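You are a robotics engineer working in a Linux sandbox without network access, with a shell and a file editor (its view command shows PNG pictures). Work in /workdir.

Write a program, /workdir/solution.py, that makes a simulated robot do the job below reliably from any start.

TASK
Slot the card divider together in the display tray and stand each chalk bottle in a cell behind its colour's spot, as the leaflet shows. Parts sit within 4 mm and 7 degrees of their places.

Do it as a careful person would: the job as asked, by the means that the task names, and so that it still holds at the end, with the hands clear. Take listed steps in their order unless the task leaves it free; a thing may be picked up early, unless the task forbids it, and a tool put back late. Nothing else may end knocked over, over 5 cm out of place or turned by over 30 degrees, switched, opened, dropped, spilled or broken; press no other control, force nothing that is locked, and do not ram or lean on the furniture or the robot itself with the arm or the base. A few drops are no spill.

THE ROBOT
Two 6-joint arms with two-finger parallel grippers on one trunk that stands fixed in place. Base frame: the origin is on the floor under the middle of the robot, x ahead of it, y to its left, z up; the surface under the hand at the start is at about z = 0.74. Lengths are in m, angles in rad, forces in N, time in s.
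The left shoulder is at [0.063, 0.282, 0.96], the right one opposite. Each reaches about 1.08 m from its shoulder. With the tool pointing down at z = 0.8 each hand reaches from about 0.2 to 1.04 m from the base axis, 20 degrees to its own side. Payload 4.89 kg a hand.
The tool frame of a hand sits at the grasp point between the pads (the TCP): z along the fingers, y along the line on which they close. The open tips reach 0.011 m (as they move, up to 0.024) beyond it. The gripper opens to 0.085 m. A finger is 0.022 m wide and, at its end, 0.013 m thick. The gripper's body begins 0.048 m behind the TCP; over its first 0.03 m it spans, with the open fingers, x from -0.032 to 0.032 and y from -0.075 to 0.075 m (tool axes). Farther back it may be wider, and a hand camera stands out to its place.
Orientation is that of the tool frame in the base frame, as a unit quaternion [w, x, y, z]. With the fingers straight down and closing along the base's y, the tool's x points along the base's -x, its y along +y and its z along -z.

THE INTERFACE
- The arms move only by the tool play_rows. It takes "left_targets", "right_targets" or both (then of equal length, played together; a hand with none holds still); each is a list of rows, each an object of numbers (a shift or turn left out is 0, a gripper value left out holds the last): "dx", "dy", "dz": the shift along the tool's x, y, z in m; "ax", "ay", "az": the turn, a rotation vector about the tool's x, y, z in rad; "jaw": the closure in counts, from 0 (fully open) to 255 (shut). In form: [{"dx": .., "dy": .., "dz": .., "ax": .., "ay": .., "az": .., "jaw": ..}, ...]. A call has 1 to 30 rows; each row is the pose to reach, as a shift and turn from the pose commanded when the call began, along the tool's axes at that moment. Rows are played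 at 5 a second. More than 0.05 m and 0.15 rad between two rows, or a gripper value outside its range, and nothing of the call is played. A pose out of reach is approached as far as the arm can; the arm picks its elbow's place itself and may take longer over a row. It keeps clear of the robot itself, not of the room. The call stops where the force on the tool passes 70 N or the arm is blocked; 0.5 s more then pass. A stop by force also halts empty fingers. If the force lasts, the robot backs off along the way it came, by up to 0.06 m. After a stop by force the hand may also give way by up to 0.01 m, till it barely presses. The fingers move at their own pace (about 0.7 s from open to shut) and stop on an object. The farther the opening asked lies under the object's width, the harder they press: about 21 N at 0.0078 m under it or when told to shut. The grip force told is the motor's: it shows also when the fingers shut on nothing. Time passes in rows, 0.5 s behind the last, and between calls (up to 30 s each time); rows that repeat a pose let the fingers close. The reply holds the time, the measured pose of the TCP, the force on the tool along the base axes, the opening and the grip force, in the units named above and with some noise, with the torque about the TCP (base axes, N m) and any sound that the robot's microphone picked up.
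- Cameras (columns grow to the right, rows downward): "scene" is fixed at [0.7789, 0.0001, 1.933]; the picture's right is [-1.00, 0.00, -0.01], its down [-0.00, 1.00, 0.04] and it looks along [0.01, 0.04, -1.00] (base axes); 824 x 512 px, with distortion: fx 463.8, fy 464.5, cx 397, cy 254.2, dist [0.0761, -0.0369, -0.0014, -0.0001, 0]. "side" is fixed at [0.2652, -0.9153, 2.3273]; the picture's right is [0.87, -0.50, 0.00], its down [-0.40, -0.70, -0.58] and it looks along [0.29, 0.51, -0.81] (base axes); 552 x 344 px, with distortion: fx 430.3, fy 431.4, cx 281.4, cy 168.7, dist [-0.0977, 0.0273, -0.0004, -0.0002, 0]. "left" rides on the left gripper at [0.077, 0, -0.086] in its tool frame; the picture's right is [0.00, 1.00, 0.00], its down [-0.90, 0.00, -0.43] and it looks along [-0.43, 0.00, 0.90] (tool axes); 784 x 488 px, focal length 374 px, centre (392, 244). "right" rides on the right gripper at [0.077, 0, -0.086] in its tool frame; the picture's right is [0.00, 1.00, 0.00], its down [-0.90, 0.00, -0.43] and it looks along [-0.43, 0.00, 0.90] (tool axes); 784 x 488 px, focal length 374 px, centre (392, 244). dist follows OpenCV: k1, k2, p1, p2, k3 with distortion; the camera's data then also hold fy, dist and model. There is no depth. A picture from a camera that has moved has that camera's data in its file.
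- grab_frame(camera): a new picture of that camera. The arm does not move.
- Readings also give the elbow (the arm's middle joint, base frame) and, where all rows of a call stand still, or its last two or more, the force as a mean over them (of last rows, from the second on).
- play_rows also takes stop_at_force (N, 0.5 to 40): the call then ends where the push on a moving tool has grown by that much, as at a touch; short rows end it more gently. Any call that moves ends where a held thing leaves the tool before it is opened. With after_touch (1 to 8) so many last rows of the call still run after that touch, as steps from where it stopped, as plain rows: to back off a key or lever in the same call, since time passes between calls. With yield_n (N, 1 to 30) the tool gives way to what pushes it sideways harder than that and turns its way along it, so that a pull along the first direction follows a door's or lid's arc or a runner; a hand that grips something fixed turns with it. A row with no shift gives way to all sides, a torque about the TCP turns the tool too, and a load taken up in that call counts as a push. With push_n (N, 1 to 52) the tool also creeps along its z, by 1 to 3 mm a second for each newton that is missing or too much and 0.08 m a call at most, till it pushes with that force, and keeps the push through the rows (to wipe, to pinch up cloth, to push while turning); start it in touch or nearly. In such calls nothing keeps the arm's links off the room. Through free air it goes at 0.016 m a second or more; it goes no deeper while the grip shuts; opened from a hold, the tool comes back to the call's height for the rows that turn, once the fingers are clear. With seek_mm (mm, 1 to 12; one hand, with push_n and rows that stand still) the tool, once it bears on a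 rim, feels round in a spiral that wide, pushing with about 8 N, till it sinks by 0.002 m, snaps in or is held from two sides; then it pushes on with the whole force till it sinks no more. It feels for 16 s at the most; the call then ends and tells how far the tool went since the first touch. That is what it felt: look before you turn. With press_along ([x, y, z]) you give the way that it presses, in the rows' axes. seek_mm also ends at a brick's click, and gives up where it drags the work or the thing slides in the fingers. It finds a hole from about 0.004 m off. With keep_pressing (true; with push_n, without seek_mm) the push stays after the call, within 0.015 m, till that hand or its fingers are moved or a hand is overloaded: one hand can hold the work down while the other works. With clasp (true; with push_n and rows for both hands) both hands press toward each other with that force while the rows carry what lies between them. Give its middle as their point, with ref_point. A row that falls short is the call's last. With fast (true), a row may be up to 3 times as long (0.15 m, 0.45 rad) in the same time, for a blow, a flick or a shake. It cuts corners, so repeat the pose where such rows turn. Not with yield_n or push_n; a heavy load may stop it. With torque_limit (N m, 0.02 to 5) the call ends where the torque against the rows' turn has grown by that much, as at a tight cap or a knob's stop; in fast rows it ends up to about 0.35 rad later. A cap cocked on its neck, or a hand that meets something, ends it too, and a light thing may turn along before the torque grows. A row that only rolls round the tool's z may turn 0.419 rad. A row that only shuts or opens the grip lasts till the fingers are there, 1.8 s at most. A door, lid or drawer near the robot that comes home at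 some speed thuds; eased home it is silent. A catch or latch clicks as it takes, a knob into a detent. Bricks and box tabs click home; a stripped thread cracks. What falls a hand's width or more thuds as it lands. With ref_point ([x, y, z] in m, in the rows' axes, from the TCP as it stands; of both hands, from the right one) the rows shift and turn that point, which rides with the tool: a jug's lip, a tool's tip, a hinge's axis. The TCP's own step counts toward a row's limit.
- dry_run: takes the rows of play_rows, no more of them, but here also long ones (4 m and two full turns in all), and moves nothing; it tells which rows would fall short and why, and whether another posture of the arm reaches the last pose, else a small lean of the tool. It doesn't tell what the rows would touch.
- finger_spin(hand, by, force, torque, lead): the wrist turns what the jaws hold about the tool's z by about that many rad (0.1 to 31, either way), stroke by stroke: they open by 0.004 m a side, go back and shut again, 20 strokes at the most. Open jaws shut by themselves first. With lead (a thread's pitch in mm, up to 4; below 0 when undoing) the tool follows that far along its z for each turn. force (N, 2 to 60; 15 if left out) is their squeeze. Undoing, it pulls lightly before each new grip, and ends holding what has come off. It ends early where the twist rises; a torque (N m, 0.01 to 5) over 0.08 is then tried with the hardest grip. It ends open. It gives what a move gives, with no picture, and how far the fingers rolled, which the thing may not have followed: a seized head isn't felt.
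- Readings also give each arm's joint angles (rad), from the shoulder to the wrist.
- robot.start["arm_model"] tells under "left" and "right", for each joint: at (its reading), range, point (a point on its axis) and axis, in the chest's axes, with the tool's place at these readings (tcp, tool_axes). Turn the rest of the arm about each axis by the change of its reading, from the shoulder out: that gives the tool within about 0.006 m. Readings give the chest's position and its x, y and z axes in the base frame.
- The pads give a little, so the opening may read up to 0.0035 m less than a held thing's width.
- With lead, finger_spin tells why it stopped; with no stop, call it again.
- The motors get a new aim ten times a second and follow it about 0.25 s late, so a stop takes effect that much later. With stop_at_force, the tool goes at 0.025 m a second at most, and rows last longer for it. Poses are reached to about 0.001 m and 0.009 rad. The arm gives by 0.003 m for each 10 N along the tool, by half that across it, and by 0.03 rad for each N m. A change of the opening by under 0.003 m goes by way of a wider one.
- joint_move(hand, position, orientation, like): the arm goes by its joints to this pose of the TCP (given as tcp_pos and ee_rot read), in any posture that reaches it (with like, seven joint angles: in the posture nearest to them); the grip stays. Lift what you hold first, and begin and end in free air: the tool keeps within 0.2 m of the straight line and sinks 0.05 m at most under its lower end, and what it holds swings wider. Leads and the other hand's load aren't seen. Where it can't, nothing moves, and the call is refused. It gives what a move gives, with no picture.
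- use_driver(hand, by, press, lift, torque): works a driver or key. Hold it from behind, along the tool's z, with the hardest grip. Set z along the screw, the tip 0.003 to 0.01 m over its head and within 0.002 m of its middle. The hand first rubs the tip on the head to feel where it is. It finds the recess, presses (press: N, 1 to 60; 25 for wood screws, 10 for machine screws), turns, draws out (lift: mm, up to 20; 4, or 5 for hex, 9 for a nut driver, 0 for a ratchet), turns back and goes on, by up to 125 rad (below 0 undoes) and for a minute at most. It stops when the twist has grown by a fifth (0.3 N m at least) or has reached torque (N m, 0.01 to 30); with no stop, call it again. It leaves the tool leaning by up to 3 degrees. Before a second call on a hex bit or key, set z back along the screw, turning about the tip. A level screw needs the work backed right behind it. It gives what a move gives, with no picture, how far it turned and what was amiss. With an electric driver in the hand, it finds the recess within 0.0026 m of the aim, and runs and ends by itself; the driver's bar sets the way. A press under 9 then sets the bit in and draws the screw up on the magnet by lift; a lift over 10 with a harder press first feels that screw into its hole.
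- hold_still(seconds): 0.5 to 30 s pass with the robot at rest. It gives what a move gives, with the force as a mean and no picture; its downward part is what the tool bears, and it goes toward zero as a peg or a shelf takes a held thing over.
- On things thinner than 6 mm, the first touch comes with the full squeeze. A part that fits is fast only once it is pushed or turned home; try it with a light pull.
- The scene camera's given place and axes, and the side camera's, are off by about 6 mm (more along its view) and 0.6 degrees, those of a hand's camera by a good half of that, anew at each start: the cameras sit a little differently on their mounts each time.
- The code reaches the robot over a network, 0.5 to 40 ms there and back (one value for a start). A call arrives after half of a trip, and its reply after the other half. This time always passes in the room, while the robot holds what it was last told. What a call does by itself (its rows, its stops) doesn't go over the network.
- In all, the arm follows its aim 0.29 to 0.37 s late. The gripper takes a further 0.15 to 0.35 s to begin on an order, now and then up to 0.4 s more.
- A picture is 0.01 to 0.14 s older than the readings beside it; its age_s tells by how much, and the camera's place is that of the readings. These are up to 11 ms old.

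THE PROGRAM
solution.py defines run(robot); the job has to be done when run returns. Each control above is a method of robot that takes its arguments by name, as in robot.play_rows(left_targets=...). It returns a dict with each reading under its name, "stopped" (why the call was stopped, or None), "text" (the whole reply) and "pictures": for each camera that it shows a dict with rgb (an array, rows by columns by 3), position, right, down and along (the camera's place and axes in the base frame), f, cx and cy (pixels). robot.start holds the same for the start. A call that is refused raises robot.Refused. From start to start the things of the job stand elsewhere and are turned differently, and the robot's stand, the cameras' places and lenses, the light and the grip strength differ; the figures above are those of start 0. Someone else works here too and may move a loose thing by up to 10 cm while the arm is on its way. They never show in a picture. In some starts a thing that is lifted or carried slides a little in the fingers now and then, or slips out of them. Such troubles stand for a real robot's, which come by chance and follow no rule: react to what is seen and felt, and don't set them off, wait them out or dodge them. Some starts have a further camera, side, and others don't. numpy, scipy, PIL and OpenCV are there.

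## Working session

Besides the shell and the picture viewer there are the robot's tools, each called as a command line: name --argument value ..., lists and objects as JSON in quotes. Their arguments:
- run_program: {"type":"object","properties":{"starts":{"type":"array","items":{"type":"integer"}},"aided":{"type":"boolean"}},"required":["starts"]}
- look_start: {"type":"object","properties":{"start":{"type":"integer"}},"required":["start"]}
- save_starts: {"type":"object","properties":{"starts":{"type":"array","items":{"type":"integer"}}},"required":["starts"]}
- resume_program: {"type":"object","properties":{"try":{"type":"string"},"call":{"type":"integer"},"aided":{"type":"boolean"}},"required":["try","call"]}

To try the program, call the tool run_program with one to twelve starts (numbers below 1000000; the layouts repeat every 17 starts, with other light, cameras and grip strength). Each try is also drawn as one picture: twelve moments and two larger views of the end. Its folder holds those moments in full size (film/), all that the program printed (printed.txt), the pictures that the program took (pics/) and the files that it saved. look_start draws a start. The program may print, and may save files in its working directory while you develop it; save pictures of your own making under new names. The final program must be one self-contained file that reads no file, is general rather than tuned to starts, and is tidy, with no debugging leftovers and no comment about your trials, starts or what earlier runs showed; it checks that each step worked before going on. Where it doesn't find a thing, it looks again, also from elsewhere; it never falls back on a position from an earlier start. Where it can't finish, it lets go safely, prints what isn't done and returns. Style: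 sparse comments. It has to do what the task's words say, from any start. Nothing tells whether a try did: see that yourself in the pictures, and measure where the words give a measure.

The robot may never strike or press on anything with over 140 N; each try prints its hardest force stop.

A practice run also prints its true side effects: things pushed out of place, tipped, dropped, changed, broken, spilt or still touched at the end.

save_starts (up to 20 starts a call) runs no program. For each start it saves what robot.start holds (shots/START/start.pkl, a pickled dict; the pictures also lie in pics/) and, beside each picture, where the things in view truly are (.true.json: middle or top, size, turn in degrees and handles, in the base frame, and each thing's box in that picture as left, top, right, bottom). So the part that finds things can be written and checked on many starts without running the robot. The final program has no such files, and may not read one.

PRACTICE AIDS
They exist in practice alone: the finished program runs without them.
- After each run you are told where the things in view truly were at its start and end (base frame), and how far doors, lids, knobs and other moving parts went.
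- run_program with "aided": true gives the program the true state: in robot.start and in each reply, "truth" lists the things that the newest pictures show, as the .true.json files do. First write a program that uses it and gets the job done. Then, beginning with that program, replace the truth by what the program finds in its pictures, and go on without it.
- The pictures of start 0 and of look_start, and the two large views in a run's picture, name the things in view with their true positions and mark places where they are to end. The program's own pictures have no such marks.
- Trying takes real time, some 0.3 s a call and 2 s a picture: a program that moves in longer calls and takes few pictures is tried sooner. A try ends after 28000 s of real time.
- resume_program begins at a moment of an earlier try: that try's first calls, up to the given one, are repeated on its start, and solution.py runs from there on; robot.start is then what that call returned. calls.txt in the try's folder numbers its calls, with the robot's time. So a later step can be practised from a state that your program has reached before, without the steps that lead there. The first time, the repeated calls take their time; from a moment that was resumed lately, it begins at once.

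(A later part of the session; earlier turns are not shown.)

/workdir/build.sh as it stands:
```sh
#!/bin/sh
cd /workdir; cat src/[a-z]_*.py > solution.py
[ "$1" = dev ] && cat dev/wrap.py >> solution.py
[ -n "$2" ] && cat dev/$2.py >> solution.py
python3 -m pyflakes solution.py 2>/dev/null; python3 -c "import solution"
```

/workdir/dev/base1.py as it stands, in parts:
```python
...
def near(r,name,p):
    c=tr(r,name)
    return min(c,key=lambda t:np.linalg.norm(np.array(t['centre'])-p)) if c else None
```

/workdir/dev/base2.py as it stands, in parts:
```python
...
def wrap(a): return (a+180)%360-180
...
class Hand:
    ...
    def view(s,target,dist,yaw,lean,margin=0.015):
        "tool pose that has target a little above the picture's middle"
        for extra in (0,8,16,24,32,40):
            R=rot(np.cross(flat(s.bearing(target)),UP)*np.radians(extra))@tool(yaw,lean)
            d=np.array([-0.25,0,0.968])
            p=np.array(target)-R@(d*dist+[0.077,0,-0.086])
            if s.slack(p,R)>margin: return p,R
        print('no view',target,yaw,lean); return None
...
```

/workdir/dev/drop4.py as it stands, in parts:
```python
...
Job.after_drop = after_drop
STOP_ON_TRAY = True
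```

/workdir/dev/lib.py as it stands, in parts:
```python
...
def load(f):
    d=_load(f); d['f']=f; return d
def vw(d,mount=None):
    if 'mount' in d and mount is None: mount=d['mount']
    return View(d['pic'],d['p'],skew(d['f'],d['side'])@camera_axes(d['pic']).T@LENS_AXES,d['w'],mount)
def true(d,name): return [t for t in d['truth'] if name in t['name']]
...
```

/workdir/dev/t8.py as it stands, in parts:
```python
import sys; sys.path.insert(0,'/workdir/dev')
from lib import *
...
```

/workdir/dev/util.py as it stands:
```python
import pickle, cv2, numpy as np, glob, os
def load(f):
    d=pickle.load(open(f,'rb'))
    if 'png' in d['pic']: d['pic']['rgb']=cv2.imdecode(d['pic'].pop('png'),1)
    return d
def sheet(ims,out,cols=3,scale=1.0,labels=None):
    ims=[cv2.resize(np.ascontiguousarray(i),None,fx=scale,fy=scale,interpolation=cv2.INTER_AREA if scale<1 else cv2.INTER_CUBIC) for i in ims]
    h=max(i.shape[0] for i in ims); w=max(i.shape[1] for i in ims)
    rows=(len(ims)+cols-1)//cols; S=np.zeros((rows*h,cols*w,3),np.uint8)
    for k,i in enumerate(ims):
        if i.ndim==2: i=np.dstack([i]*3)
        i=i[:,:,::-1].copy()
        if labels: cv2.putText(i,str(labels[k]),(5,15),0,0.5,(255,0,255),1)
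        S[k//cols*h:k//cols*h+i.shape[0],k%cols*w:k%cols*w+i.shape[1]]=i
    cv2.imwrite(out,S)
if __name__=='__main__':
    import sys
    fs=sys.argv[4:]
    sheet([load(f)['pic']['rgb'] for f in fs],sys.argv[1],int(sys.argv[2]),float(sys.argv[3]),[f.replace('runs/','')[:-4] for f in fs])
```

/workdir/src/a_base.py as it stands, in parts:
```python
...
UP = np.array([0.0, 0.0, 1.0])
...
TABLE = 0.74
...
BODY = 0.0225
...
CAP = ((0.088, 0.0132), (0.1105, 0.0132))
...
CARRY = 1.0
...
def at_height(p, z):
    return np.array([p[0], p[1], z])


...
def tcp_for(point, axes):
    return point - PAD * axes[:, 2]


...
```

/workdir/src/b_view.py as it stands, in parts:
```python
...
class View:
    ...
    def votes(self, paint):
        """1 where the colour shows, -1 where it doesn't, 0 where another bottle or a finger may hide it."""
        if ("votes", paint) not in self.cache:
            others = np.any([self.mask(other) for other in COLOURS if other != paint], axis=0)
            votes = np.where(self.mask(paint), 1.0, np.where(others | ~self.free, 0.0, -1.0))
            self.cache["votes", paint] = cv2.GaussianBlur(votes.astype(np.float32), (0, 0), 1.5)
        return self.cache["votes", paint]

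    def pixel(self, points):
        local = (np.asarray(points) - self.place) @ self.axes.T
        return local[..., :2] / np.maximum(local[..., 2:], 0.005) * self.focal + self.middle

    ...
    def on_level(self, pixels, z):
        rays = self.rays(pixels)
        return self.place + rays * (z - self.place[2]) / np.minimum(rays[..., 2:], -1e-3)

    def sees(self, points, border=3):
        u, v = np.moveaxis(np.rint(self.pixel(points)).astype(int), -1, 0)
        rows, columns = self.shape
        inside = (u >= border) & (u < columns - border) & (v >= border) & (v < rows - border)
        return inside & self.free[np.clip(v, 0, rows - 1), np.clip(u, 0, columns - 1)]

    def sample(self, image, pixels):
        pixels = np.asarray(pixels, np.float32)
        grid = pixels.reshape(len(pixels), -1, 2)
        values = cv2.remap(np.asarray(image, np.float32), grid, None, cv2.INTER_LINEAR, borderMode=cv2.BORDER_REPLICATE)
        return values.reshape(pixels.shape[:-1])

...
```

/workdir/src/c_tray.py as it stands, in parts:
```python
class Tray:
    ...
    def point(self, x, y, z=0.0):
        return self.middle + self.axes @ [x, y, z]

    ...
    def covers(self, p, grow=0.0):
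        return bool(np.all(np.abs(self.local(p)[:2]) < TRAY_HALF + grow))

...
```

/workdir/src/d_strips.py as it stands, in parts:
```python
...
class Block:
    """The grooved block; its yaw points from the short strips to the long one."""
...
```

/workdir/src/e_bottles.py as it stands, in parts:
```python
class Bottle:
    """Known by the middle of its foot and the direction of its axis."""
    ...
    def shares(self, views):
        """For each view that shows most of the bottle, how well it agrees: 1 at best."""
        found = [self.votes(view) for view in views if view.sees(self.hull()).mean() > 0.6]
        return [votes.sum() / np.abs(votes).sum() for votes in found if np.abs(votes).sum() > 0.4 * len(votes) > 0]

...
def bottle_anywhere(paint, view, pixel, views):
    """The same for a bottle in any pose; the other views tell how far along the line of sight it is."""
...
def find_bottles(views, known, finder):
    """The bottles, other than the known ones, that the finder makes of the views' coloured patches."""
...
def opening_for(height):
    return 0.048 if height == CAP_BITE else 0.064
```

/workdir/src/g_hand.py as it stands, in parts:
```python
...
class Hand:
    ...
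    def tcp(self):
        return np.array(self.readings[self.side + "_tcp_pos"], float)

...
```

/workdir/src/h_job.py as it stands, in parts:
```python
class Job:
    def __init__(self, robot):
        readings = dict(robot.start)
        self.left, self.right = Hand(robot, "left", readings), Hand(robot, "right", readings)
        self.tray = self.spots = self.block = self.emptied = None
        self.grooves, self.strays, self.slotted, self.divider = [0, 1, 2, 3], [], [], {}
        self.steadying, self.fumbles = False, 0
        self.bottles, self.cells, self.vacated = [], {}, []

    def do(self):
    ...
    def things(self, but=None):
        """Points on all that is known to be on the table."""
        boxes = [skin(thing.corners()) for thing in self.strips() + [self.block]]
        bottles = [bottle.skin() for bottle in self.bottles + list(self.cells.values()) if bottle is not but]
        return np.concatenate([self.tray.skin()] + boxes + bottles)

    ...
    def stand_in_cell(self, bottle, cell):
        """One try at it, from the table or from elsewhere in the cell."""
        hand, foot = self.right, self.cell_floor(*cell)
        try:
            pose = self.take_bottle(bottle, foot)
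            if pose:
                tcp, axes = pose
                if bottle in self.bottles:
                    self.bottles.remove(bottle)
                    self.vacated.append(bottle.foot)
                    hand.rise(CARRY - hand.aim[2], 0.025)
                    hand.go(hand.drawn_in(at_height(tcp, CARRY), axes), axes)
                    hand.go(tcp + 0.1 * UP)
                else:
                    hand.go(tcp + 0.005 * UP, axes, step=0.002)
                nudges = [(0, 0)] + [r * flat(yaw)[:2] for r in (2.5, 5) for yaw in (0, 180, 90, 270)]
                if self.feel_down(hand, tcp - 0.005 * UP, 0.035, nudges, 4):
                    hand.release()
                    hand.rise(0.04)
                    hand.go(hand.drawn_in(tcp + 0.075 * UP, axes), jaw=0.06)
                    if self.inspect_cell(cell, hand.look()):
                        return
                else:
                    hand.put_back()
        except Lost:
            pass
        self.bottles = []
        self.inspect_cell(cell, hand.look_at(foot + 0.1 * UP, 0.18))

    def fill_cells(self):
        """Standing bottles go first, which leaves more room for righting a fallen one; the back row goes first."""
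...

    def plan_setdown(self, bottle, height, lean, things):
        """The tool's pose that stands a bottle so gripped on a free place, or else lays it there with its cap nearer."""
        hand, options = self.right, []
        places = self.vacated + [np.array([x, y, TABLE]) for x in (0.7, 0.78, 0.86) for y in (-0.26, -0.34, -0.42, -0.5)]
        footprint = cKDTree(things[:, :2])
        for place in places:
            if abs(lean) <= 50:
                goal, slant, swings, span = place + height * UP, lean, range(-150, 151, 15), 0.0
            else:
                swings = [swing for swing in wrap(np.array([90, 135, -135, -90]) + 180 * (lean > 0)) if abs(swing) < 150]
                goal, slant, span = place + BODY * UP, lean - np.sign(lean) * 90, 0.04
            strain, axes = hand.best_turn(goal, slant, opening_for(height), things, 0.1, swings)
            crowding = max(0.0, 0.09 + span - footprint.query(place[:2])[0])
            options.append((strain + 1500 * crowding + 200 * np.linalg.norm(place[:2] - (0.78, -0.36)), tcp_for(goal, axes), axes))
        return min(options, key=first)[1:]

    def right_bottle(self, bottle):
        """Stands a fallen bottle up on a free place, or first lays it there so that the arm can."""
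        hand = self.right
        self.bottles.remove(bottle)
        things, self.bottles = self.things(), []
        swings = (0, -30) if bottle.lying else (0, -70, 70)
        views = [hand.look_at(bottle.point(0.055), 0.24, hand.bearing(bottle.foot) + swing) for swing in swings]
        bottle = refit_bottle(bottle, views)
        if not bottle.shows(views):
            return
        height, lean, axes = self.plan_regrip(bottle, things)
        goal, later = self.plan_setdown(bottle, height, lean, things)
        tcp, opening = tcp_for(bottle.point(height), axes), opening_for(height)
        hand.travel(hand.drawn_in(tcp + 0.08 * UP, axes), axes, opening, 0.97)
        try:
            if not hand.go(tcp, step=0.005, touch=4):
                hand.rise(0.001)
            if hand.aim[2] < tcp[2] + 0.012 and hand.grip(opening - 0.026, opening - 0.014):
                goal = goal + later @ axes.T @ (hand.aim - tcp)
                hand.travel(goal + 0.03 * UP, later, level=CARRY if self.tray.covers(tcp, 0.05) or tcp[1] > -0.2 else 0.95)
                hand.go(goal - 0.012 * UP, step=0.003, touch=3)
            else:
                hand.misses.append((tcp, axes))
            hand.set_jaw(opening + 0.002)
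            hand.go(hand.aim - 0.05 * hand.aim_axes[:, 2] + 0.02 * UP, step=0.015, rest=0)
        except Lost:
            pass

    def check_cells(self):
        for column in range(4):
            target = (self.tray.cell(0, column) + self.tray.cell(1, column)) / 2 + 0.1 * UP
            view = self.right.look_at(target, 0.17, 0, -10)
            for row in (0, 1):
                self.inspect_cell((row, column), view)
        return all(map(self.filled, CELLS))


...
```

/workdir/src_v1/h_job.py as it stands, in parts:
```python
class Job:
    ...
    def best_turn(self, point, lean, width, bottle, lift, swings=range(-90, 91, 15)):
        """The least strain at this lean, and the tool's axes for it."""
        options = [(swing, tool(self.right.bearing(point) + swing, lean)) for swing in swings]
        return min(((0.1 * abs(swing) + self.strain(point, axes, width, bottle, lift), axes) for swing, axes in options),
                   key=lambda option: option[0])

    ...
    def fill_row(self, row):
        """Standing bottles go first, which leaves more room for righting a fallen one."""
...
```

```bash
cd /workdir; cat > /tmp/e3.py <<'EOF'
import sys; sys.path.insert(0,'/workdir/dev'); from sub import sub
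sub('src/h_job.py','180 * (lean > 0)','180 * (lean < 0)')
sub('src/h_job.py','''                    self.vacated.append(bottle.foot)
''','')
sub('src/h_job.py','''        self.bottles, self.cells, self.vacated = [], {}, []
''','''        self.bottles, self.cells = [], {}
''')
sub('src/h_job.py','''        hand, options = self.right, []
        places = self.vacated + [np.array([x, y, TABLE]) for x in (0.7, 0.78, 0.86) for y in (-0.26, -0.34, -0.42, -0.5)]
        footprint = cKDTree(things[:, :2])
        for place in places:
            if abs(lean) <= 50:
                goal, slant, swings, span = place + height * UP, lean, range(-150, 151, 15), 0.0
            else:
                swings = [swing for swing in wrap(np.array([90, 135, -135, -90]) + 180 * (lean < 0)) if abs(swing) < 150]
                goal, slant, span = place + BODY * UP, lean - np.sign(lean) * 90, 0.04
            strain, axes = hand.best_turn(goal, slant, opening_for(height), things, 0.1, swings)
            crowding = max(0.0, 0.09 + span - footprint.query(place[:2])[0])
            options.append((strain + 1500 * crowding + 200 * np.linalg.norm(place[:2] - (0.78, -0.36)), tcp_for(goal, axes), axes))
        return min(options, key=first)[1:]
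''','''        if abs(lean) <= 50:
            level, room, swings = height, 0.09, range(-150, 151, 15)
        else:
            level, room, swings = BODY, 0.13, (90, 135, -135, -90) if lean > 0 else (90, 45, -45, -90)
            lean -= 90 * np.sign(lean)
        options, footprint = [], cKDTree(things[:, :2])
        for place in itertools.product((0.7, 0.78, 0.86), np.arange(-0.55, -0.15, 0.07)):
            goal = at_height(place, TABLE + level)
            strain, axes = self.right.best_turn(goal, lean, opening_for(height), things, 0.1, swings)
            crowding = max(0.0, room - footprint.query(place)[0])
            options.append((strain + 1500 * crowding + 200 * np.hypot(goal[0] - 0.78, goal[1] + 0.36), goal, axes))
        _, goal, axes = min(options, key=first)
        return tcp_for(goal, axes), axes
''')
sub('src/h_job.py','def plan_setdown(self, bottle, height','def plan_setdown(self, height')
sub('src/h_job.py','self.plan_setdown(bottle, height','self.plan_setdown(height')
sub('src/h_job.py','''level=CARRY if self.tray.covers(tcp, 0.05) or tcp[1] > -0.2 else 0.95)''','''level=0.895 + max(height, CAP[1][0] - height))''')
sub('dev/drop_bottles.py','''    for row in (0, 1):
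        self.fill_row(row)
''','''    self.grooves, self.block = [], Block(0.8, 0.6, 0)
    self.fill_cells()
''')
sub('dev/drop4.py','STOP_ON_TRAY = True','STOP_ON_TRAY = False')
EOF
python3 /tmp/e3.py; ./build.sh dev drop_bottles
```

```text
(no output)
```

run_program --starts '[8,31,9,4]' --aided true

```text
start 8: the program ran to its end; ended at 2004 s after 819 calls; force stops 0; side effects: dt red0 was dropped, not set down; dt yellow0 was dropped, not set down; dt red1 was dropped, not set down; picture: runs/030_start8/film.png
truly, at the start (base frame, m): long divider strip middle [0.919, 0.151, 0.783], turned -79.0 degrees; short divider strip middle [0.757, 0.12, 0.783], turned -79.0 degrees; short divider strip middle [0.811, 0.13, 0.783], turned -79.0 degrees; short divider strip middle [0.865, 0.141, 0.783], turned -79.0 degrees; red chalk bottle middle [0.886, -0.536, 0.795], turned 128.0 degrees; red chalk bottle middle [0.756, -0.512, 0.795], turned 19.0 degrees; yellow chalk bottle middle [0.717, -0.308, 0.795], turned -107.0 degrees; yellow chalk bottle middle [1.064, -0.362, 0.795], turned -81.0 degrees; blue chalk bottle middle [0.812, -0.33, 0.795], turned -79.0 degrees; blue chalk bottle middle [0.889, -0.444, 0.795], turned 69.0 degrees; green chalk bottle middle [0.971, -0.318, 0.795], turned -163.0 degrees; green chalk bottle middle [0.775, -0.41, 0.795], turned -69.0 degrees; grooved block middle [0.838, 0.135, 0.752], turned -79.0 degrees; display tray middle [0.84, -0.1, 0.775], turned -90.0 degrees
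truly, at the end (base frame, m): long divider strip middle [0.919, 0.151, 0.783], turned -79.0 degrees; short divider strip middle [0.757, 0.12, 0.783], turned -79.0 degrees; short divider strip middle [0.811, 0.13, 0.783], turned -79.0 degrees; short divider strip middle [0.865, 0.141, 0.783], turned -79.0 degrees; red chalk bottle middle [0.824, -0.03, 0.805], turned 160.0 degrees; red chalk bottle middle [0.868, -0.019, 0.805], turned 89.0 degrees; yellow chalk bottle middle [0.867, -0.073, 0.805], turned -129.0 degrees; yellow chalk bottle middle [0.813, -0.073, 0.805], turned 107.0 degrees; blue chalk bottle middle [0.867, -0.127, 0.805], turned -37.0 degrees; blue chalk bottle middle [0.814, -0.125, 0.805], turned 91.0 degrees; green chalk bottle middle [0.814, -0.178, 0.805], turned -150.0 degrees; green chalk bottle middle [0.867, -0.178, 0.805], turned -56.0 degrees
NUDGED fill_cells/stand_in_cell 17 False
NUDGED fill_cells/stand_in_cell 17 False
NUDGED fill_cells/stand_in_cell 17 False
NUDGED fill_cells/stand_in_cell 17 False
NUDGED fill_cells/stand_in_cell 17 False
NUDGED fill_cells/stand_in_cell 17 True
OFFCELL (1, 1) [-0.1 -4.4]
wide right:yF wide wide wide wide wide right:yL wide wide wide wide wide wide
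Not finished: no red bottle was found. Still to place: 4 of the 4 strips and 1 of the 8 bottles.

start 31: the program ran to its end; ended at 5237 s after 2079 calls; force stops 0; side effects: none; picture: runs/030_start31/film.png
truly, at the start (base frame, m): long divider strip middle [0.807, 0.272, 0.783], turned -84.0 degrees; short divider strip middle [0.643, 0.254, 0.783], turned -84.0 degrees; short divider strip middle [0.698, 0.26, 0.783], turned -84.0 degrees; short divider strip middle [0.752, 0.266, 0.783], turned -84.0 degrees; red chalk bottle middle [0.78, -0.472, 0.795], turned 179.0 degrees; red chalk bottle middle [0.646, -0.457, 0.795], turned 16.0 degrees; yellow chalk bottle middle [0.615, -0.25, 0.795], turned -92.0 degrees; yellow chalk bottle middle [0.939, -0.317, 0.795], turned -147.0 degrees; blue chalk bottle middle [0.753, -0.256, 0.795], turned 63.0 degrees; blue chalk bottle middle [0.839, -0.394, 0.795], turned 65.0 degrees; green chalk bottle middle [0.735, -0.342, 0.795], turned 175.0 degrees; green chalk bottle middle [0.654, -0.346, 0.795], turned -30.0 degrees; grooved block middle [0.725, 0.263, 0.752], turned -84.0 degrees; display tray middle [0.74, -0.05, 0.775], turned -90.0 degrees
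truly, at the end (base frame, m): long divider strip middle [0.807, 0.272, 0.783], turned -84.0 degrees; short divider strip middle [0.643, 0.254, 0.783], turned -84.0 degrees; short divider strip middle [0.698, 0.26, 0.783], turned -84.0 degrees; short divider strip middle [0.752, 0.266, 0.783], turned -84.0 degrees; red chalk bottle middle [0.78, -0.472, 0.795], turned 179.0 degrees; red chalk bottle middle [0.776, 0.032, 0.809], turned 44.0 degrees; yellow chalk bottle middle [0.774, -0.013, 0.81], turned -96.0 degrees; yellow chalk bottle middle [0.939, -0.317, 0.795], turned -147.0 degrees; blue chalk bottle middle [0.743, -0.053, 0.782], turned -121.0 degrees; blue chalk bottle middle [0.706, -0.289, 0.762], turned -96.0 degrees; green chalk bottle middle [0.735, -0.345, 0.795], turned 173.0 degrees; green chalk bottle middle [0.778, -0.129, 0.809], turned -9.0 degrees; grooved block middle [0.725, 0.263, 0.752], turned -84.0 degrees
wide right:rF wide right:bF wide right:bF wide right:bF wide right:bF wide right:bF wide right:bF wide right:bF wide right:bF wide right:bF wide right:bF wide right:bF wide right:bF wide right:bF wide right:bF wide right:bF wide right:bF wide right:bF wide right:bF wide right:bF wide right:bF wide right:bF wide right:bF wide right:bF wide right:bF wide right:bF wide right:bF wide right:bF wide right:bF wide right:bF wide right:bF wide right:bF wide wide right:bF wide wide right:bF wide right:bF wide right:bF wide right:bF wide right:bF wide right:bF wide right:bF wide right:bF
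Not finished: a bottle could not be brought to its cell. Still to place: 4 of the 4 strips and 5 of the 8 bottles.

start 9: the program ran to its end; ended at 1545 s after 590 calls; force stops 0; side effects: dt red1 on the floor; dt yellow0 was dropped, not set down; dt red1 was dropped, not set down; dt yellow1 was dropped, not set down; dt green0 was dropped, not set down; picture: runs/030_start9/film.png
truly, at the start (base frame, m): long divider strip middle [0.995, 0.373, 0.783], turned -110.0 degrees; short divider strip middle [0.84, 0.428, 0.783], turned -110.0 degrees; short divider strip middle [0.892, 0.409, 0.783], turned -110.0 degrees; short divider strip middle [0.943, 0.391, 0.783], turned -110.0 degrees; red chalk bottle middle [0.883, -0.351, 0.795], turned -11.0 degrees; red chalk bottle middle [0.721, -0.35, 0.795], turned 21.0 degrees; yellow chalk bottle middle [0.759, -0.128, 0.795], turned -105.0 degrees; yellow chalk bottle middle [0.964, -0.28, 0.795], turned -116.0 degrees; blue chalk bottle middle [0.838, -0.15, 0.795], turned 37.0 degrees; blue chalk bottle middle [0.856, -0.26, 0.795], turned 111.0 degrees; green chalk bottle middle [0.988, -0.117, 0.795], turned -146.0 degrees; green chalk bottle middle [0.746, -0.267, 0.795], turned -78.0 degrees; display tray middle [0.84, 0.05, 0.775], turned -90.0 degrees
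truly, at the end (base frame, m): long divider strip middle [0.995, 0.373, 0.783], turned -110.0 degrees; short divider strip middle [0.84, 0.428, 0.783], turned -110.0 degrees; short divider strip middle [0.892, 0.409, 0.783], turned -110.0 degrees; short divider strip middle [0.943, 0.391, 0.783], turned -110.0 degrees; red chalk bottle middle [0.868, 0.128, 0.805], turned 17.0 degrees; red chalk bottle middle [0.644, -0.332, 0.022], turned -59.0 degrees; yellow chalk bottle middle [0.867, 0.076, 0.805], turned 42.0 degrees; yellow chalk bottle middle [0.813, 0.077, 0.805], turned 28.0 degrees; blue chalk bottle middle [0.868, 0.023, 0.805], turned 62.0 degrees; blue chalk bottle middle [0.814, 0.024, 0.805], turned 131.0 degrees; green chalk bottle middle [0.814, -0.03, 0.805], turned -74.0 degrees; green chalk bottle middle [0.866, -0.03, 0.805], turned -62.0 degrees; grooved block middle [0.918, 0.4, 0.752], turned -110.0 degrees
wide wide wide wide wide right:yL wide right:yL wide right:gL wide right:gL wide wide wide
Not finished: no red bottle was found. Still to place: 4 of the 4 strips and 1 of the 8 bottles.

start 4: the program ran to its end; ended at 843 s after 379 calls; force stops 0; side effects: none; picture: runs/030_start4/film.png
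truly, at the start (base frame, m): long divider strip middle [0.869, 0.178, 0.783], turned -104.0 degrees; short divider strip middle [0.709, 0.219, 0.783], turned -104.0 degrees; short divider strip middle [0.762, 0.205, 0.783], turned -104.0 degrees; short divider strip middle [0.816, 0.192, 0.783], turned -104.0 degrees; red chalk bottle middle [0.827, -0.587, 0.795], turned 133.0 degrees; red chalk bottle middle [0.719, -0.582, 0.795], turned 10.0 degrees; yellow chalk bottle middle [0.658, -0.359, 0.795], turned -52.0 degrees; yellow chalk bottle middle [0.868, -0.497, 0.795], turned -105.0 degrees; blue chalk bottle middle [0.735, -0.385, 0.795], turned 75.0 degrees; blue chalk bottle middle [0.777, -0.475, 0.795], turned 90.0 degrees; green chalk bottle middle [0.923, -0.314, 0.795], turned 93.0 degrees; green chalk bottle middle [0.638, -0.446, 0.795], turned -147.0 degrees; grooved block middle [0.789, 0.198, 0.752], turned -104.0 degrees; display tray middle [0.74, -0.15, 0.775], turned -90.0 degrees
truly, at the end (base frame, m): long divider strip middle [0.869, 0.178, 0.783], turned -104.0 degrees; short divider strip middle [0.709, 0.219, 0.783], turned -104.0 degrees; short divider strip middle [0.762, 0.205, 0.783], turned -104.0 degrees; short divider strip middle [0.816, 0.192, 0.783], turned -104.0 degrees; red chalk bottle middle [0.766, -0.072, 0.805], turned -161.0 degrees; red chalk bottle middle [0.714, -0.072, 0.805], turned 15.0 degrees; yellow chalk bottle middle [0.766, -0.124, 0.805], turned -33.0 degrees; yellow chalk bottle middle [0.713, -0.124, 0.805], turned 162.0 degrees; blue chalk bottle middle [0.766, -0.178, 0.805], turned 121.0 degrees; blue chalk bottle middle [0.713, -0.176, 0.805], turned 114.0 degrees; green chalk bottle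 middle [0.714, -0.229, 0.805], turned 121.0 degrees; green chalk bottle middle [0.767, -0.229, 0.805], turned -111.0 degrees; grooved block middle [0.789, 0.198, 0.752], turned -104.0 degrees; display tray middle [0.74, -0.149, 0.775], turned -90.0 degrees
right:gL right:rL right:yL right:gL right:gL
The divider is built and all bottles stand in their cells.
```

```bash
cd /workdir; F='^(DROP|LOST|RIGHT|==|SURVEY|NUDGED|MOVED|call.*grip|STOP.*right_bottle)'; grep -E "$F" runs/030_start8/log.txt | grep -v "take_bottle grip True" | cut -c1-230 | sed 's/fill_cells\///' | head -48; echo; grep -E "$F" runs/030_start31/log.txt | grep -v "take_bottle grip True" | cut -c1-230 | sed 's/fill_cells\///' | head -36
```

```text
SURVEY False [('r', [0.755, -0.512, 0.795], 0), ('r', [0.886, -0.537, 0.795], 0), ('y', [0.717, -0.309, 0.795], 0), ('y', [1.065, -0.362, 0.795], 0), ('b', [0.812, -0.33, 0.795], 0), ('b', [0.889, -0.444, 0.795], 0), ('g', [0.774,
DROP 1 8 16 [0.8561, -0.0866, 1.0005]
LOST 109.5 call 45 stand_in_cell [ 0.8561 -0.0866  1.0005]
SURVEY False [('r', [0.756, -0.512, 0.795], 0), ('r', [0.886, -0.537, 0.795], 0), ('y', [1.064, -0.363, 0.795], 0), ('b', [0.811, -0.33, 0.795], 0), ('b', [0.889, -0.444, 0.795], 0), ('g', [0.774, -0.41, 0.795], 0), ('g', [0.971, 
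SURVEY True [('r', [0.755, -0.512, 0.795], 0), ('r', [0.885, -0.537, 0.795], 0), ('y', [1.064, -0.363, 0.795], 0), ('b', [0.812, -0.33, 0.795], 0), ('b', [0.889, -0.444, 0.795], 0), ('g', [0.775, -0.41, 0.795], 0), ('g', [0.971, -
RIGHTING call 77 yellow [ 0.8351 -0.1247  0.8073] -91 tilt 2
== plan_regrip (0.103, 0, R[51.  1.  0.])
== plan_setdown ([ 0.7   -0.34   0.855], R[-5. -0.  0.])
call 89 right_bottle grip True 0.0265
STOP 213.3 right_bottle stopped in row 11 (right hand): the force on the t L [0.619, 0.4497, 1.0393] R [0.7004, -0.3405, 0.8578]
RIGHTED [([0.7, -0.34, 0.796], 1), ([1.064, -0.362, 0.795], 0)]
SURVEY False [('r', [0.756, -0.512, 0.795], 0), ('r', [0.886, -0.536, 0.795], 0), ('y', [0.7, -0.34, 0.795], 0), ('y', [1.064, -0.363, 0.795], 0), ('b', [0.812, -0.33, 0.795], 0), ('b', [0.889, -0.445, 0.795], 0), ('g', [0.774, -0
DROP 1 1 28 [0.7653, -0.4638, 1.0005]
LOST 280.7 call 125 stand_in_cell [ 0.7653 -0.4638  1.0005]
SURVEY False [('r', [0.759, -0.505, 0.795], 0), ('r', [0.886, -0.537, 0.795], 0), ('y', [1.065, -0.363, 0.795], 0), ('b', [0.811, -0.33, 0.795], 0), ('b', [0.889, -0.445, 0.795], 0), ('g', [0.774, -0.409, 0.795], 0), ('g', [0.971,
DROP 0 3 9 [0.7763, -0.4098, 0.9816]
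LOST 353.6 call 156 stand_in_cell [ 0.7763 -0.4098  0.9816]
SURVEY False [('r', [0.886, -0.537, 0.795], 0), ('y', [1.064, -0.362, 0.795], 0), ('b', [0.811, -0.33, 0.795], 0), ('b', [0.889, -0.444, 0.795], 0), ('g', [0.774, -0.409, 0.795], 0), ('g', [0.971, -0.318, 0.795], 0)]
DROP 0 1 9 [0.8129, -0.33, 0.9386]
LOST 415.8 call 187 stand_in_cell [ 0.8129 -0.33    0.9386]
SURVEY False [('r', [0.885, -0.537, 0.795], 0), ('y', [1.065, -0.363, 0.795], 0), ('b', [0.811, -0.33, 0.795], 0), ('b', [0.889, -0.444, 0.795], 0), ('g', [0.971, -0.317, 0.795], 0)]
DROP 1 21 29 [0.8145, -0.0289, 0.9993]
LOST 487.0 call 219 stand_in_cell [ 0.8145 -0.0289  0.9993]
SURVEY False [('y', [1.065, -0.362, 0.795], 0), ('b', [0.889, -0.444, 0.795], 0), ('g', [0.972, -0.317, 0.795], 0)]
SURVEY True [('y', [1.064, -0.362, 0.795], 0), ('b', [0.889, -0.445, 0.795], 0), ('g', [0.971, -0.318, 0.795], 0)]
LOST 620.0 call 272 stand_in_cell [ 0.9687 -0.3179  0.9844]
SURVEY False [('y', [1.065, -0.363, 0.795], 0), ('g', [0.97, -0.317, 0.795], 0)]
SURVEY True [('y', [1.064, -0.362, 0.795], 0), ('g', [0.97, -0.316, 0.795], 0)]
NUDGED stand_in_cell 17 False
SURVEY False [('y', [1.065, -0.362, 0.795], 0)]
SURVEY True [('y', [1.065, -0.362, 0.795], 0)]
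NUDGED stand_in_cell 17 False
SURVEY False [('y', [1.063, -0.362, 0.795], 0)]
SURVEY True [('y', [1.062, -0.363, 0.795], 0)]
NUDGED stand_in_cell 17 False
LOST 1105.5 call 474 stand_in_cell [ 1.0386 -0.3429  1.0018]
SURVEY False [('y', [0.915, -0.312, 0.762], 90)]
SURVEY True [('y', [0.915, -0.313, 0.762], 90)]
RIGHTING call 506 yellow [ 0.9145 -0.3128  0.7625] -152 tilt 90
== plan_regrip (0.058, 35, R[-152.  -55.   -0.])
== plan_setdown ([ 0.7731 -0.3395  0.8078], R[-4. 35.  0.])
call 519 right_bottle grip True 0.0445
STOP 1249.4 right_bottle stopped in row 12 (right hand): the force on the t L [0.619, 0.4496, 1.0393] R [0.774, -0.3394, 0.8086]
RIGHTED [([0.866, -0.074, 0.805], 0), ([0.781, -0.34, 0.796], 0)]
SURVEY False [('y', [0.78, -0.339, 0.795], 0)]
SURVEY True [('y', [0.78, -0.34, 0.795], 0)]
NUDGED stand_in_cell 17 False
SURVEY False [('y', [0.78, -0.339, 0.795], 0)]

SURVEY False [('r', [0.646, -0.457, 0.795], 0), ('r', [0.779, -0.472, 0.795], 0), ('y', [0.614, -0.249, 0.795], 0), ('y', [0.939, -0.317, 0.795], 0), ('b', [0.753, -0.255, 0.795], 0), ('b', [0.839, -0.394, 0.795], 0), ('g', [0.653
DROP 0 3 9 [0.6118, -0.2478, 0.9823]
LOST 102.2 call 43 stand_in_cell [ 0.6118 -0.2478  0.9823]
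SURVEY False [('r', [0.646, -0.457, 0.795], 0), ('r', [0.779, -0.471, 0.795], 0), ('y', [0.613, -0.25, 0.795], 0), ('y', [0.939, -0.317, 0.795], 0), ('b', [0.753, -0.255, 0.795], 0), ('b', [0.839, -0.394, 0.795], 0), ('g', [0.654,
DROP 1 15 28 [0.7431, -0.0584, 1.0007]
LOST 173.1 call 75 stand_in_cell [ 0.7431 -0.0584  1.0007]
SURVEY False [('r', [0.78, -0.472, 0.795], 0), ('y', [0.939, -0.317, 0.795], 0), ('b', [0.753, -0.255, 0.795], 0), ('b', [0.839, -0.395, 0.795], 0), ('g', [0.654, -0.345, 0.795], 0), ('g', [0.735, -0.342, 0.795], 0)]
SURVEY True [('r', [0.78, -0.472, 0.795], 0), ('y', [0.939, -0.317, 0.795], 0), ('b', [0.752, -0.256, 0.795], 0), ('b', [0.839, -0.395, 0.795], 0), ('g', [0.654, -0.346, 0.795], 0), ('g', [0.735, -0.342, 0.795], 0), ('r', [0.735, 
RIGHTING call 107 red [ 0.7348 -0.1207  0.8063] 180 tilt 1
== plan_regrip (0.103, 0, R[55.  2.  0.])
== plan_setdown ([ 0.7   -0.55   0.855], R[-23.  -0.   0.])
call 119 right_bottle grip True 0.0269
STOP 282.9 right_bottle stopped in row 12 (right hand): the force on the t L [0.6185, 0.4504, 1.0394] R [0.7008, -0.55, 0.8579]
RIGHTED [([0.78, -0.472, 0.795], 0), ([0.701, -0.551, 0.796], 1)]
SURVEY False [('r', [0.699, -0.551, 0.795], 0), ('r', [0.779, -0.472, 0.795], 0), ('y', [0.939, -0.317, 0.795], 0), ('b', [0.753, -0.255, 0.795], 0), ('b', [0.839, -0.394, 0.795], 0), ('g', [0.653, -0.346, 0.795], 0), ('g', [0.735
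DROP 0 3 9 [0.6979, -0.5495, 0.982]
LOST 351.2 call 154 stand_in_cell [ 0.6979 -0.5495  0.982 ]
SURVEY False [('r', [0.701, -0.552, 0.795], 0), ('r', [0.78, -0.472, 0.795], 0), ('y', [0.939, -0.317, 0.795], 0), ('b', [0.753, -0.255, 0.795], 0), ('b', [0.839, -0.394, 0.795], 0), ('g', [0.735, -0.342, 0.795], 0)]
DROP 1 5 11 [0.7655, -0.0778, 0.9987]
MOVED 429.5 stand_in_cell yellow chalk bottle [0.767, -0.023, 0.806] [0.769, -0.015, 0.805] -80.0 -88.0 0 R [0.7655, -0.0778, 0.9987] L [0.6185, 0.4504, 1.0394]
LOST 429.5 call 188 stand_in_cell [ 0.7655 -0.0778  0.9987]
SURVEY False [('r', [0.78, -0.472, 0.795], 0), ('y', [0.939, -0.317, 0.795], 0), ('b', [0.84, -0.394, 0.795], 0), ('g', [0.735, -0.342, 0.795], 0)]
SURVEY True [('r', [0.78, -0.472, 0.795], 0), ('y', [0.939, -0.318, 0.795], 0), ('b', [0.839, -0.394, 0.795], 0), ('g', [0.735, -0.342, 0.795], 0), ('b', [0.722, -0.04, 0.773], 91)]
RIGHTING call 220 blue [ 0.7221 -0.0401  0.773 ] 81 tilt 91
== plan_regrip (0.058, 50, R[ 63. -40. -26.])
== plan_setdown ([ 0.6916 -0.5464  0.8057], R[-23.  50.   0.])
STOP 536.0 right_bottle stopped in row 4 (right hand): the force on the to L [0.6185, 0.4503, 1.0394] R [0.7204, -0.0287, 0.8485]
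RIGHTED [([0.721, -0.04, 0.772], 90), ([0.839, -0.394, 0.795], 0)]
SURVEY False [('r', [0.779, -0.472, 0.795], 0), ('y', [0.938, -0.317, 0.795], 0), ('b', [0.84, -0.394, 0.795], 0), ('g', [0.736, -0.342, 0.795], 0)]
SURVEY True [('r', [0.78, -0.472, 0.795], 0), ('y', [0.939, -0.318, 0.795], 0), ('b', [0.84, -0.394, 0.795], 0), ('g', [0.735, -0.342, 0.795], 0), ('b', [0.722, -0.039, 0.774], 90)]
RIGHTING call 264 blue [ 0.7216 -0.0387  0.7738] 81 tilt 90
== plan_regrip (0.058, -50, R[-116.   39.   26.])
== plan_setdown ([ 0.7084 -0.5536  0.8057], R[-23. -50.  -0.])
STOP 647.7 right_bottle stopped in row 4 (right hand): the force on the to L [0.6185, 0.4503, 1.0394] R [0.7197, -0.0279, 0.8502]
RIGHTED [([0.721, -0.04, 0.772], 90), ([0.839, -0.394, 0.795], 0)]
SURVEY False [('r', [0.779, -0.472, 0.795], 0), ('y', [0.939, -0.317, 0.795], 0), ('b', [0.839, -0.394, 0.795], 0), ('g', [0.735, -0.342, 0.795], 0)]
```

```bash
cd /workdir; F='^(DROP|LOST|RIGHT|==|SURVEY|NUDGED|MOVED|call.*grip|STOP.*right_bottle)'; grep -E "$F" runs/030_start9/log.txt | grep -v "take_bottle grip True" | cut -c1-200 | sed 's/fill_cells\///' | head -60
```

```text
SURVEY False [('r', [0.721, -0.35, 0.795], 0), ('r', [0.882, -0.351, 0.795], 0), ('y', [0.758, -0.128, 0.795], 0), ('y', [0.963, -0.28, 0.795], 0), ('b', [0.838, -0.149, 0.795], 0), ('b', [0.856, -0.2
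DROP 1 2 27 [0.736, -0.2803, 1.0001]
LOST 103.2 call 46 stand_in_cell [ 0.736  -0.2803  1.0001]
MOVED 108.5 stand_in_cell red chalk bottle [0.607, -0.366, 0.057] [0.644, -0.332, 0.022] -166.0 -59.0 90 R [0.8626, 0.1135, 0.9437] L [0.6206, 0.4502, 1.0393]
SURVEY False [('r', [0.882, -0.351, 0.795], 0), ('y', [0.758, -0.128, 0.795], 0), ('y', [0.964, -0.28, 0.795], 0), ('b', [0.838, -0.15, 0.795], 0), ('b', [0.856, -0.26, 0.795], 0), ('g', [0.745, -0.26
SURVEY True [('r', [0.882, -0.351, 0.795], 0), ('y', [0.758, -0.129, 0.795], 0), ('y', [0.963, -0.28, 0.795], 0), ('b', [0.838, -0.151, 0.795], 0), ('b', [0.855, -0.26, 0.795], 0), ('g', [0.745, -0.26
DROP 1 1 14 [0.7949, -0.0511, 1.0017]
LOST 237.2 call 100 stand_in_cell [ 0.7949 -0.0511  1.0017]
SURVEY False [('r', [0.883, -0.351, 0.795], 0), ('y', [0.964, -0.281, 0.795], 0), ('y', [0.769, -0.196, 0.762], 90), ('b', [0.838, -0.149, 0.795], 0), ('b', [0.855, -0.26, 0.795], 0), ('g', [0.987, -0
SURVEY True [('r', [0.882, -0.351, 0.795], 0), ('y', [0.963, -0.28, 0.795], 0), ('y', [0.769, -0.197, 0.762], 90), ('b', [0.838, -0.15, 0.795], 0), ('b', [0.855, -0.26, 0.795], 0), ('g', [0.988, -0.11
DROP 0 2 9 [0.8773, -0.3493, 0.9619]
LOST 370.9 call 153 stand_in_cell [ 0.8773 -0.3493  0.9619]
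SURVEY False [('r', [0.881, -0.35, 0.795], 0), ('y', [0.963, -0.28, 0.795], 0), ('y', [0.769, -0.197, 0.762], 90), ('b', [0.856, -0.26, 0.795], 0), ('g', [0.987, -0.116, 0.795], 0)]
SURVEY True [('r', [0.881, -0.35, 0.795], 0), ('y', [0.964, -0.28, 0.795], 0), ('y', [0.769, -0.198, 0.762], 90), ('b', [0.855, -0.26, 0.795], 0), ('g', [0.987, -0.116, 0.795], 0)]
DROP 1 1 21 [0.9441, -0.2209, 0.9992]
LOST 512.4 call 207 stand_in_cell [ 0.9441 -0.2209  0.9992]
SURVEY False [('y', [0.769, -0.197, 0.762], 90), ('y', [0.943, -0.348, 0.762], 90), ('b', [0.856, -0.26, 0.795], 0), ('g', [0.987, -0.116, 0.795], 0)]
SURVEY True [('y', [0.769, -0.197, 0.762], 90), ('y', [0.942, -0.348, 0.762], 90), ('b', [0.855, -0.26, 0.795], 0), ('g', [0.987, -0.116, 0.795], 0)]
DROP 1 2 12 [0.8709, -0.0592, 0.9999]
LOST 642.3 call 261 stand_in_cell [ 0.8709 -0.0592  0.9999]
SURVEY False [('y', [0.769, -0.197, 0.762], 90), ('y', [0.943, -0.348, 0.762], 90), ('g', [1.031, -0.183, 0.762], 90)]
SURVEY True [('y', [0.77, -0.197, 0.762], 90), ('y', [0.942, -0.348, 0.762], 90), ('g', [1.031, -0.183, 0.762], 90)]
RIGHTING call 293 yellow [ 0.7696 -0.1968  0.7625] -90 tilt 90
== plan_regrip (0.058, 35, R[-90. -55.  -0.])
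== plan_setdown ([ 0.7731 -0.3395  0.8078], R[-4. 35.  0.])
call 305 right_bottle grip True 0.0444
STOP 783.2 right_bottle stopped in row 12 (right hand): the force on the t L [0.6207, 0.4501, 1.0392] R [0.7738, -0.3401, 0.8102]
RIGHTED [([0.781, -0.341, 0.796], 1), ([0.943, -0.347, 0.762], 90)]
SURVEY False [('y', [0.779, -0.34, 0.795], 0), ('y', [0.942, -0.347, 0.762], 90), ('g', [1.03, -0.183, 0.762], 90)]
SURVEY True [('y', [0.779, -0.34, 0.795], 0), ('y', [0.942, -0.348, 0.762], 90), ('g', [1.031, -0.183, 0.762], 90)]
RIGHTING call 357 yellow [ 0.9417 -0.3475  0.7625] -104 tilt 90
== plan_regrip (0.058, 35, R[-105.  -55.   -0.])
== plan_setdown ([ 0.7731 -0.3395  0.8078], R[-4. 35.  0.])
call 369 right_bottle grip True 0.0443
STOP 949.7 right_bottle stopped in row 12 (right hand): the force on the t L [0.6206, 0.4501, 1.0393] R [0.774, -0.3386, 0.8091]
RIGHTED [([0.867, 0.077, 0.805], 0), ([0.781, -0.339, 0.796], 0)]
SURVEY False [('y', [0.779, -0.339, 0.795], 0), ('g', [1.031, -0.183, 0.762], 90)]
SURVEY True [('y', [0.779, -0.339, 0.795], 0), ('g', [1.031, -0.183, 0.762], 90)]
RIGHTING call 421 green [ 1.0308 -0.1826  0.7625] -40 tilt 90
== plan_regrip (0.025, -135, R[139. -45.   0.])
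== plan_setdown ([ 0.7864 -0.3345  0.771 ], R[ 41. -45.   0.])
call 434 right_bottle grip True 0.0445
STOP 1116.2 right_bottle stopped in row 12 (right hand): the force on the t L [0.6206, 0.4501, 1.0392] R [0.787, -0.3352, 0.7711]
RIGHTED [([0.759, -0.36, 0.762], 90), ([0.866, -0.03, 0.806], 0)]
SURVEY False [('g', [0.756, -0.36, 0.762], 90)]
SURVEY True [('g', [0.756, -0.36, 0.762], 90)]
RIGHTING call 471 green [ 0.7562 -0.3603  0.7625] -140 tilt 90
== plan_regrip (0.058, 35, R[-139.  -55.   -0.])
== plan_setdown ([ 0.7731 -0.3395  0.8078], R[-4. 35.  0.])
call 484 right_bottle grip True 0.0443
STOP 1259.0 right_bottle stopped in row 12 (right hand): the force on the t L [0.6207, 0.4501, 1.0393] R [0.7723, -0.3399, 0.8087]
RIGHTED [([0.78, -0.341, 0.795], 0), ([0.866, -0.03, 0.806], 0)]
SURVEY False [('g', [0.779, -0.341, 0.795], 0)]
SURVEY True [('g', [0.78, -0.341, 0.795], 0)]
SURVEY False []
SURVEY True []
SURVEY True []
```

```bash
cd /workdir; cat > /tmp/a.py <<'EOF'
import sys; sys.path.insert(0,'/workdir/dev')
from lib import *
fs=sorted(glob.glob('/workdir/runs/030_start8/*survey*.pkl'))[-11:]
ds=[load(f) for f in fs]; views=[vw(d) for d in ds]
T=true(ds[5],'bottle')
known=[Bottle(t['name'].split()[0],np.array(t['centre'])-0.055*UP) for t in T]
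r=[b for b in known if b.paint=='red' and b.foot[0]<0.84][0]; known.remove(r)
print(r.foot, np.round(r.shares(views),2))
def finder(paint,view,pixel,vs):
    points = np.array([view.on_level(pixel, z) for z in np.arange(0.76, 0.92, 0.005)])
    support = np.sum([v.sample(v.votes(paint), v.pixel(points)) * v.sees(points) for v in vs], axis=0)
    b=bottle_anywhere(paint,view,pixel,vs)
    print(views.index(view),paint,pixel,'%.1f'%support.max(),points[gaussian_filter1d(support, 2).argmax()],b and (b.point(0.055),b.axis,np.round(b.shares(vs),2)),b and [b.near(k) for k in known if k.paint==paint],flush=True)
    return b
print(find_bottles(views,known,finder))
EOF
timeout 500 python3 /tmp/a.py 2>&1 | cut -c1-220 | awk '$0 !~ /None None/ || NR<14' | head -40
```

```text
[ 0.82 -0.03  0.75] [0.74 0.45 0.85 0.93 0.78 0.79]
0 red [569 254] 6.0 [ 0.81 -0.03  0.82] (array([ 0.86, -0.02,  0.81]), array([ 0.82,  0.12, -0.56]), array([0.54, 0.34, 0.83, 0.79, 0.73], dtype=float32)) [np.True_]
0 red [584 282] 6.5 [ 0.83 -0.02  0.84] (array([ 0.87, -0.02,  0.82]), array([-0.87, -0.17,  0.46]), array([0.58, 0.43, 0.61, 0.68, 0.79], dtype=float32)) [np.True_]
0 red [490 442] 6.0 [ 1.12 -0.08  0.82] None None
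0 red [486 418] 8.0 [ 1.11 -0.08  0.79] None None
2 red [713 317] 6.0 [ 1.12 -0.08  0.82] None None
2 red [701 291] 8.0 [ 1.1  -0.08  0.79] None None
3 red [655  49] 6.0 [ 0.82 -0.02  0.85] (array([ 0.86, -0.03,  0.8 ]), array([ 0.75,  0.  , -0.66]), array([0.58, 0.44, 0.79, 0.91, 0.68], dtype=float32)) [np.True_]
3 red [639  29] 6.0 [ 0.81 -0.03  0.83] (array([ 0.86, -0.02,  0.81]), array([ 0.82,  0.06, -0.57]), array([0.53, 0.35, 0.83, 0.85, 0.72], dtype=float32)) [np.True_]
3 red [500 292] 8.0 [ 1.11 -0.08  0.79] None None
3 red [626 309] 6.0 [1.11 0.07 0.82] None None
3 red [625 323] 5.0 [1.12 0.06 0.83] None None
3 red [716 298] 4.1 [1.1  0.18 0.81] None None
4 red [366  91] 6.0 [ 0.82 -0.02  0.84] (array([ 0.86, -0.02,  0.81]), array([ 0.8 ,  0.09, -0.6 ]), array([0.58, 0.38, 0.83, 0.8 , 0.74], dtype=float32)) [np.True_]
5 red [185 184] 6.0 [ 0.82 -0.02  0.82] (array([ 0.86, -0.03,  0.8 ]), array([ 0.75,  0.  , -0.66]), array([0.56, 0.44, 0.81, 0.91, 0.68], dtype=float32)) [np.True_]
8 red [659 343] 6.0 [ 0.81 -0.03  0.82] (array([ 0.86, -0.02,  0.81]), array([ 0.78,  0.12, -0.61]), array([0.53, 0.39, 0.82, 0.76, 0.74], dtype=float32)) [np.True_]
8 red [661 346] 6.0 [ 0.82 -0.03  0.82] (array([ 0.86, -0.03,  0.81]), array([ 0.8 ,  0.05, -0.6 ]), array([0.55, 0.38, 0.81, 0.89, 0.7 ], dtype=float32)) [np.True_]
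8 red [671 363] 6.0 [ 0.82 -0.02  0.84] (array([ 0.86, -0.02,  0.81]), array([ 0.8 ,  0.09, -0.6 ]), array([0.56, 0.37, 0.81, 0.83, 0.72], dtype=float32)) [np.True_]
[]
```

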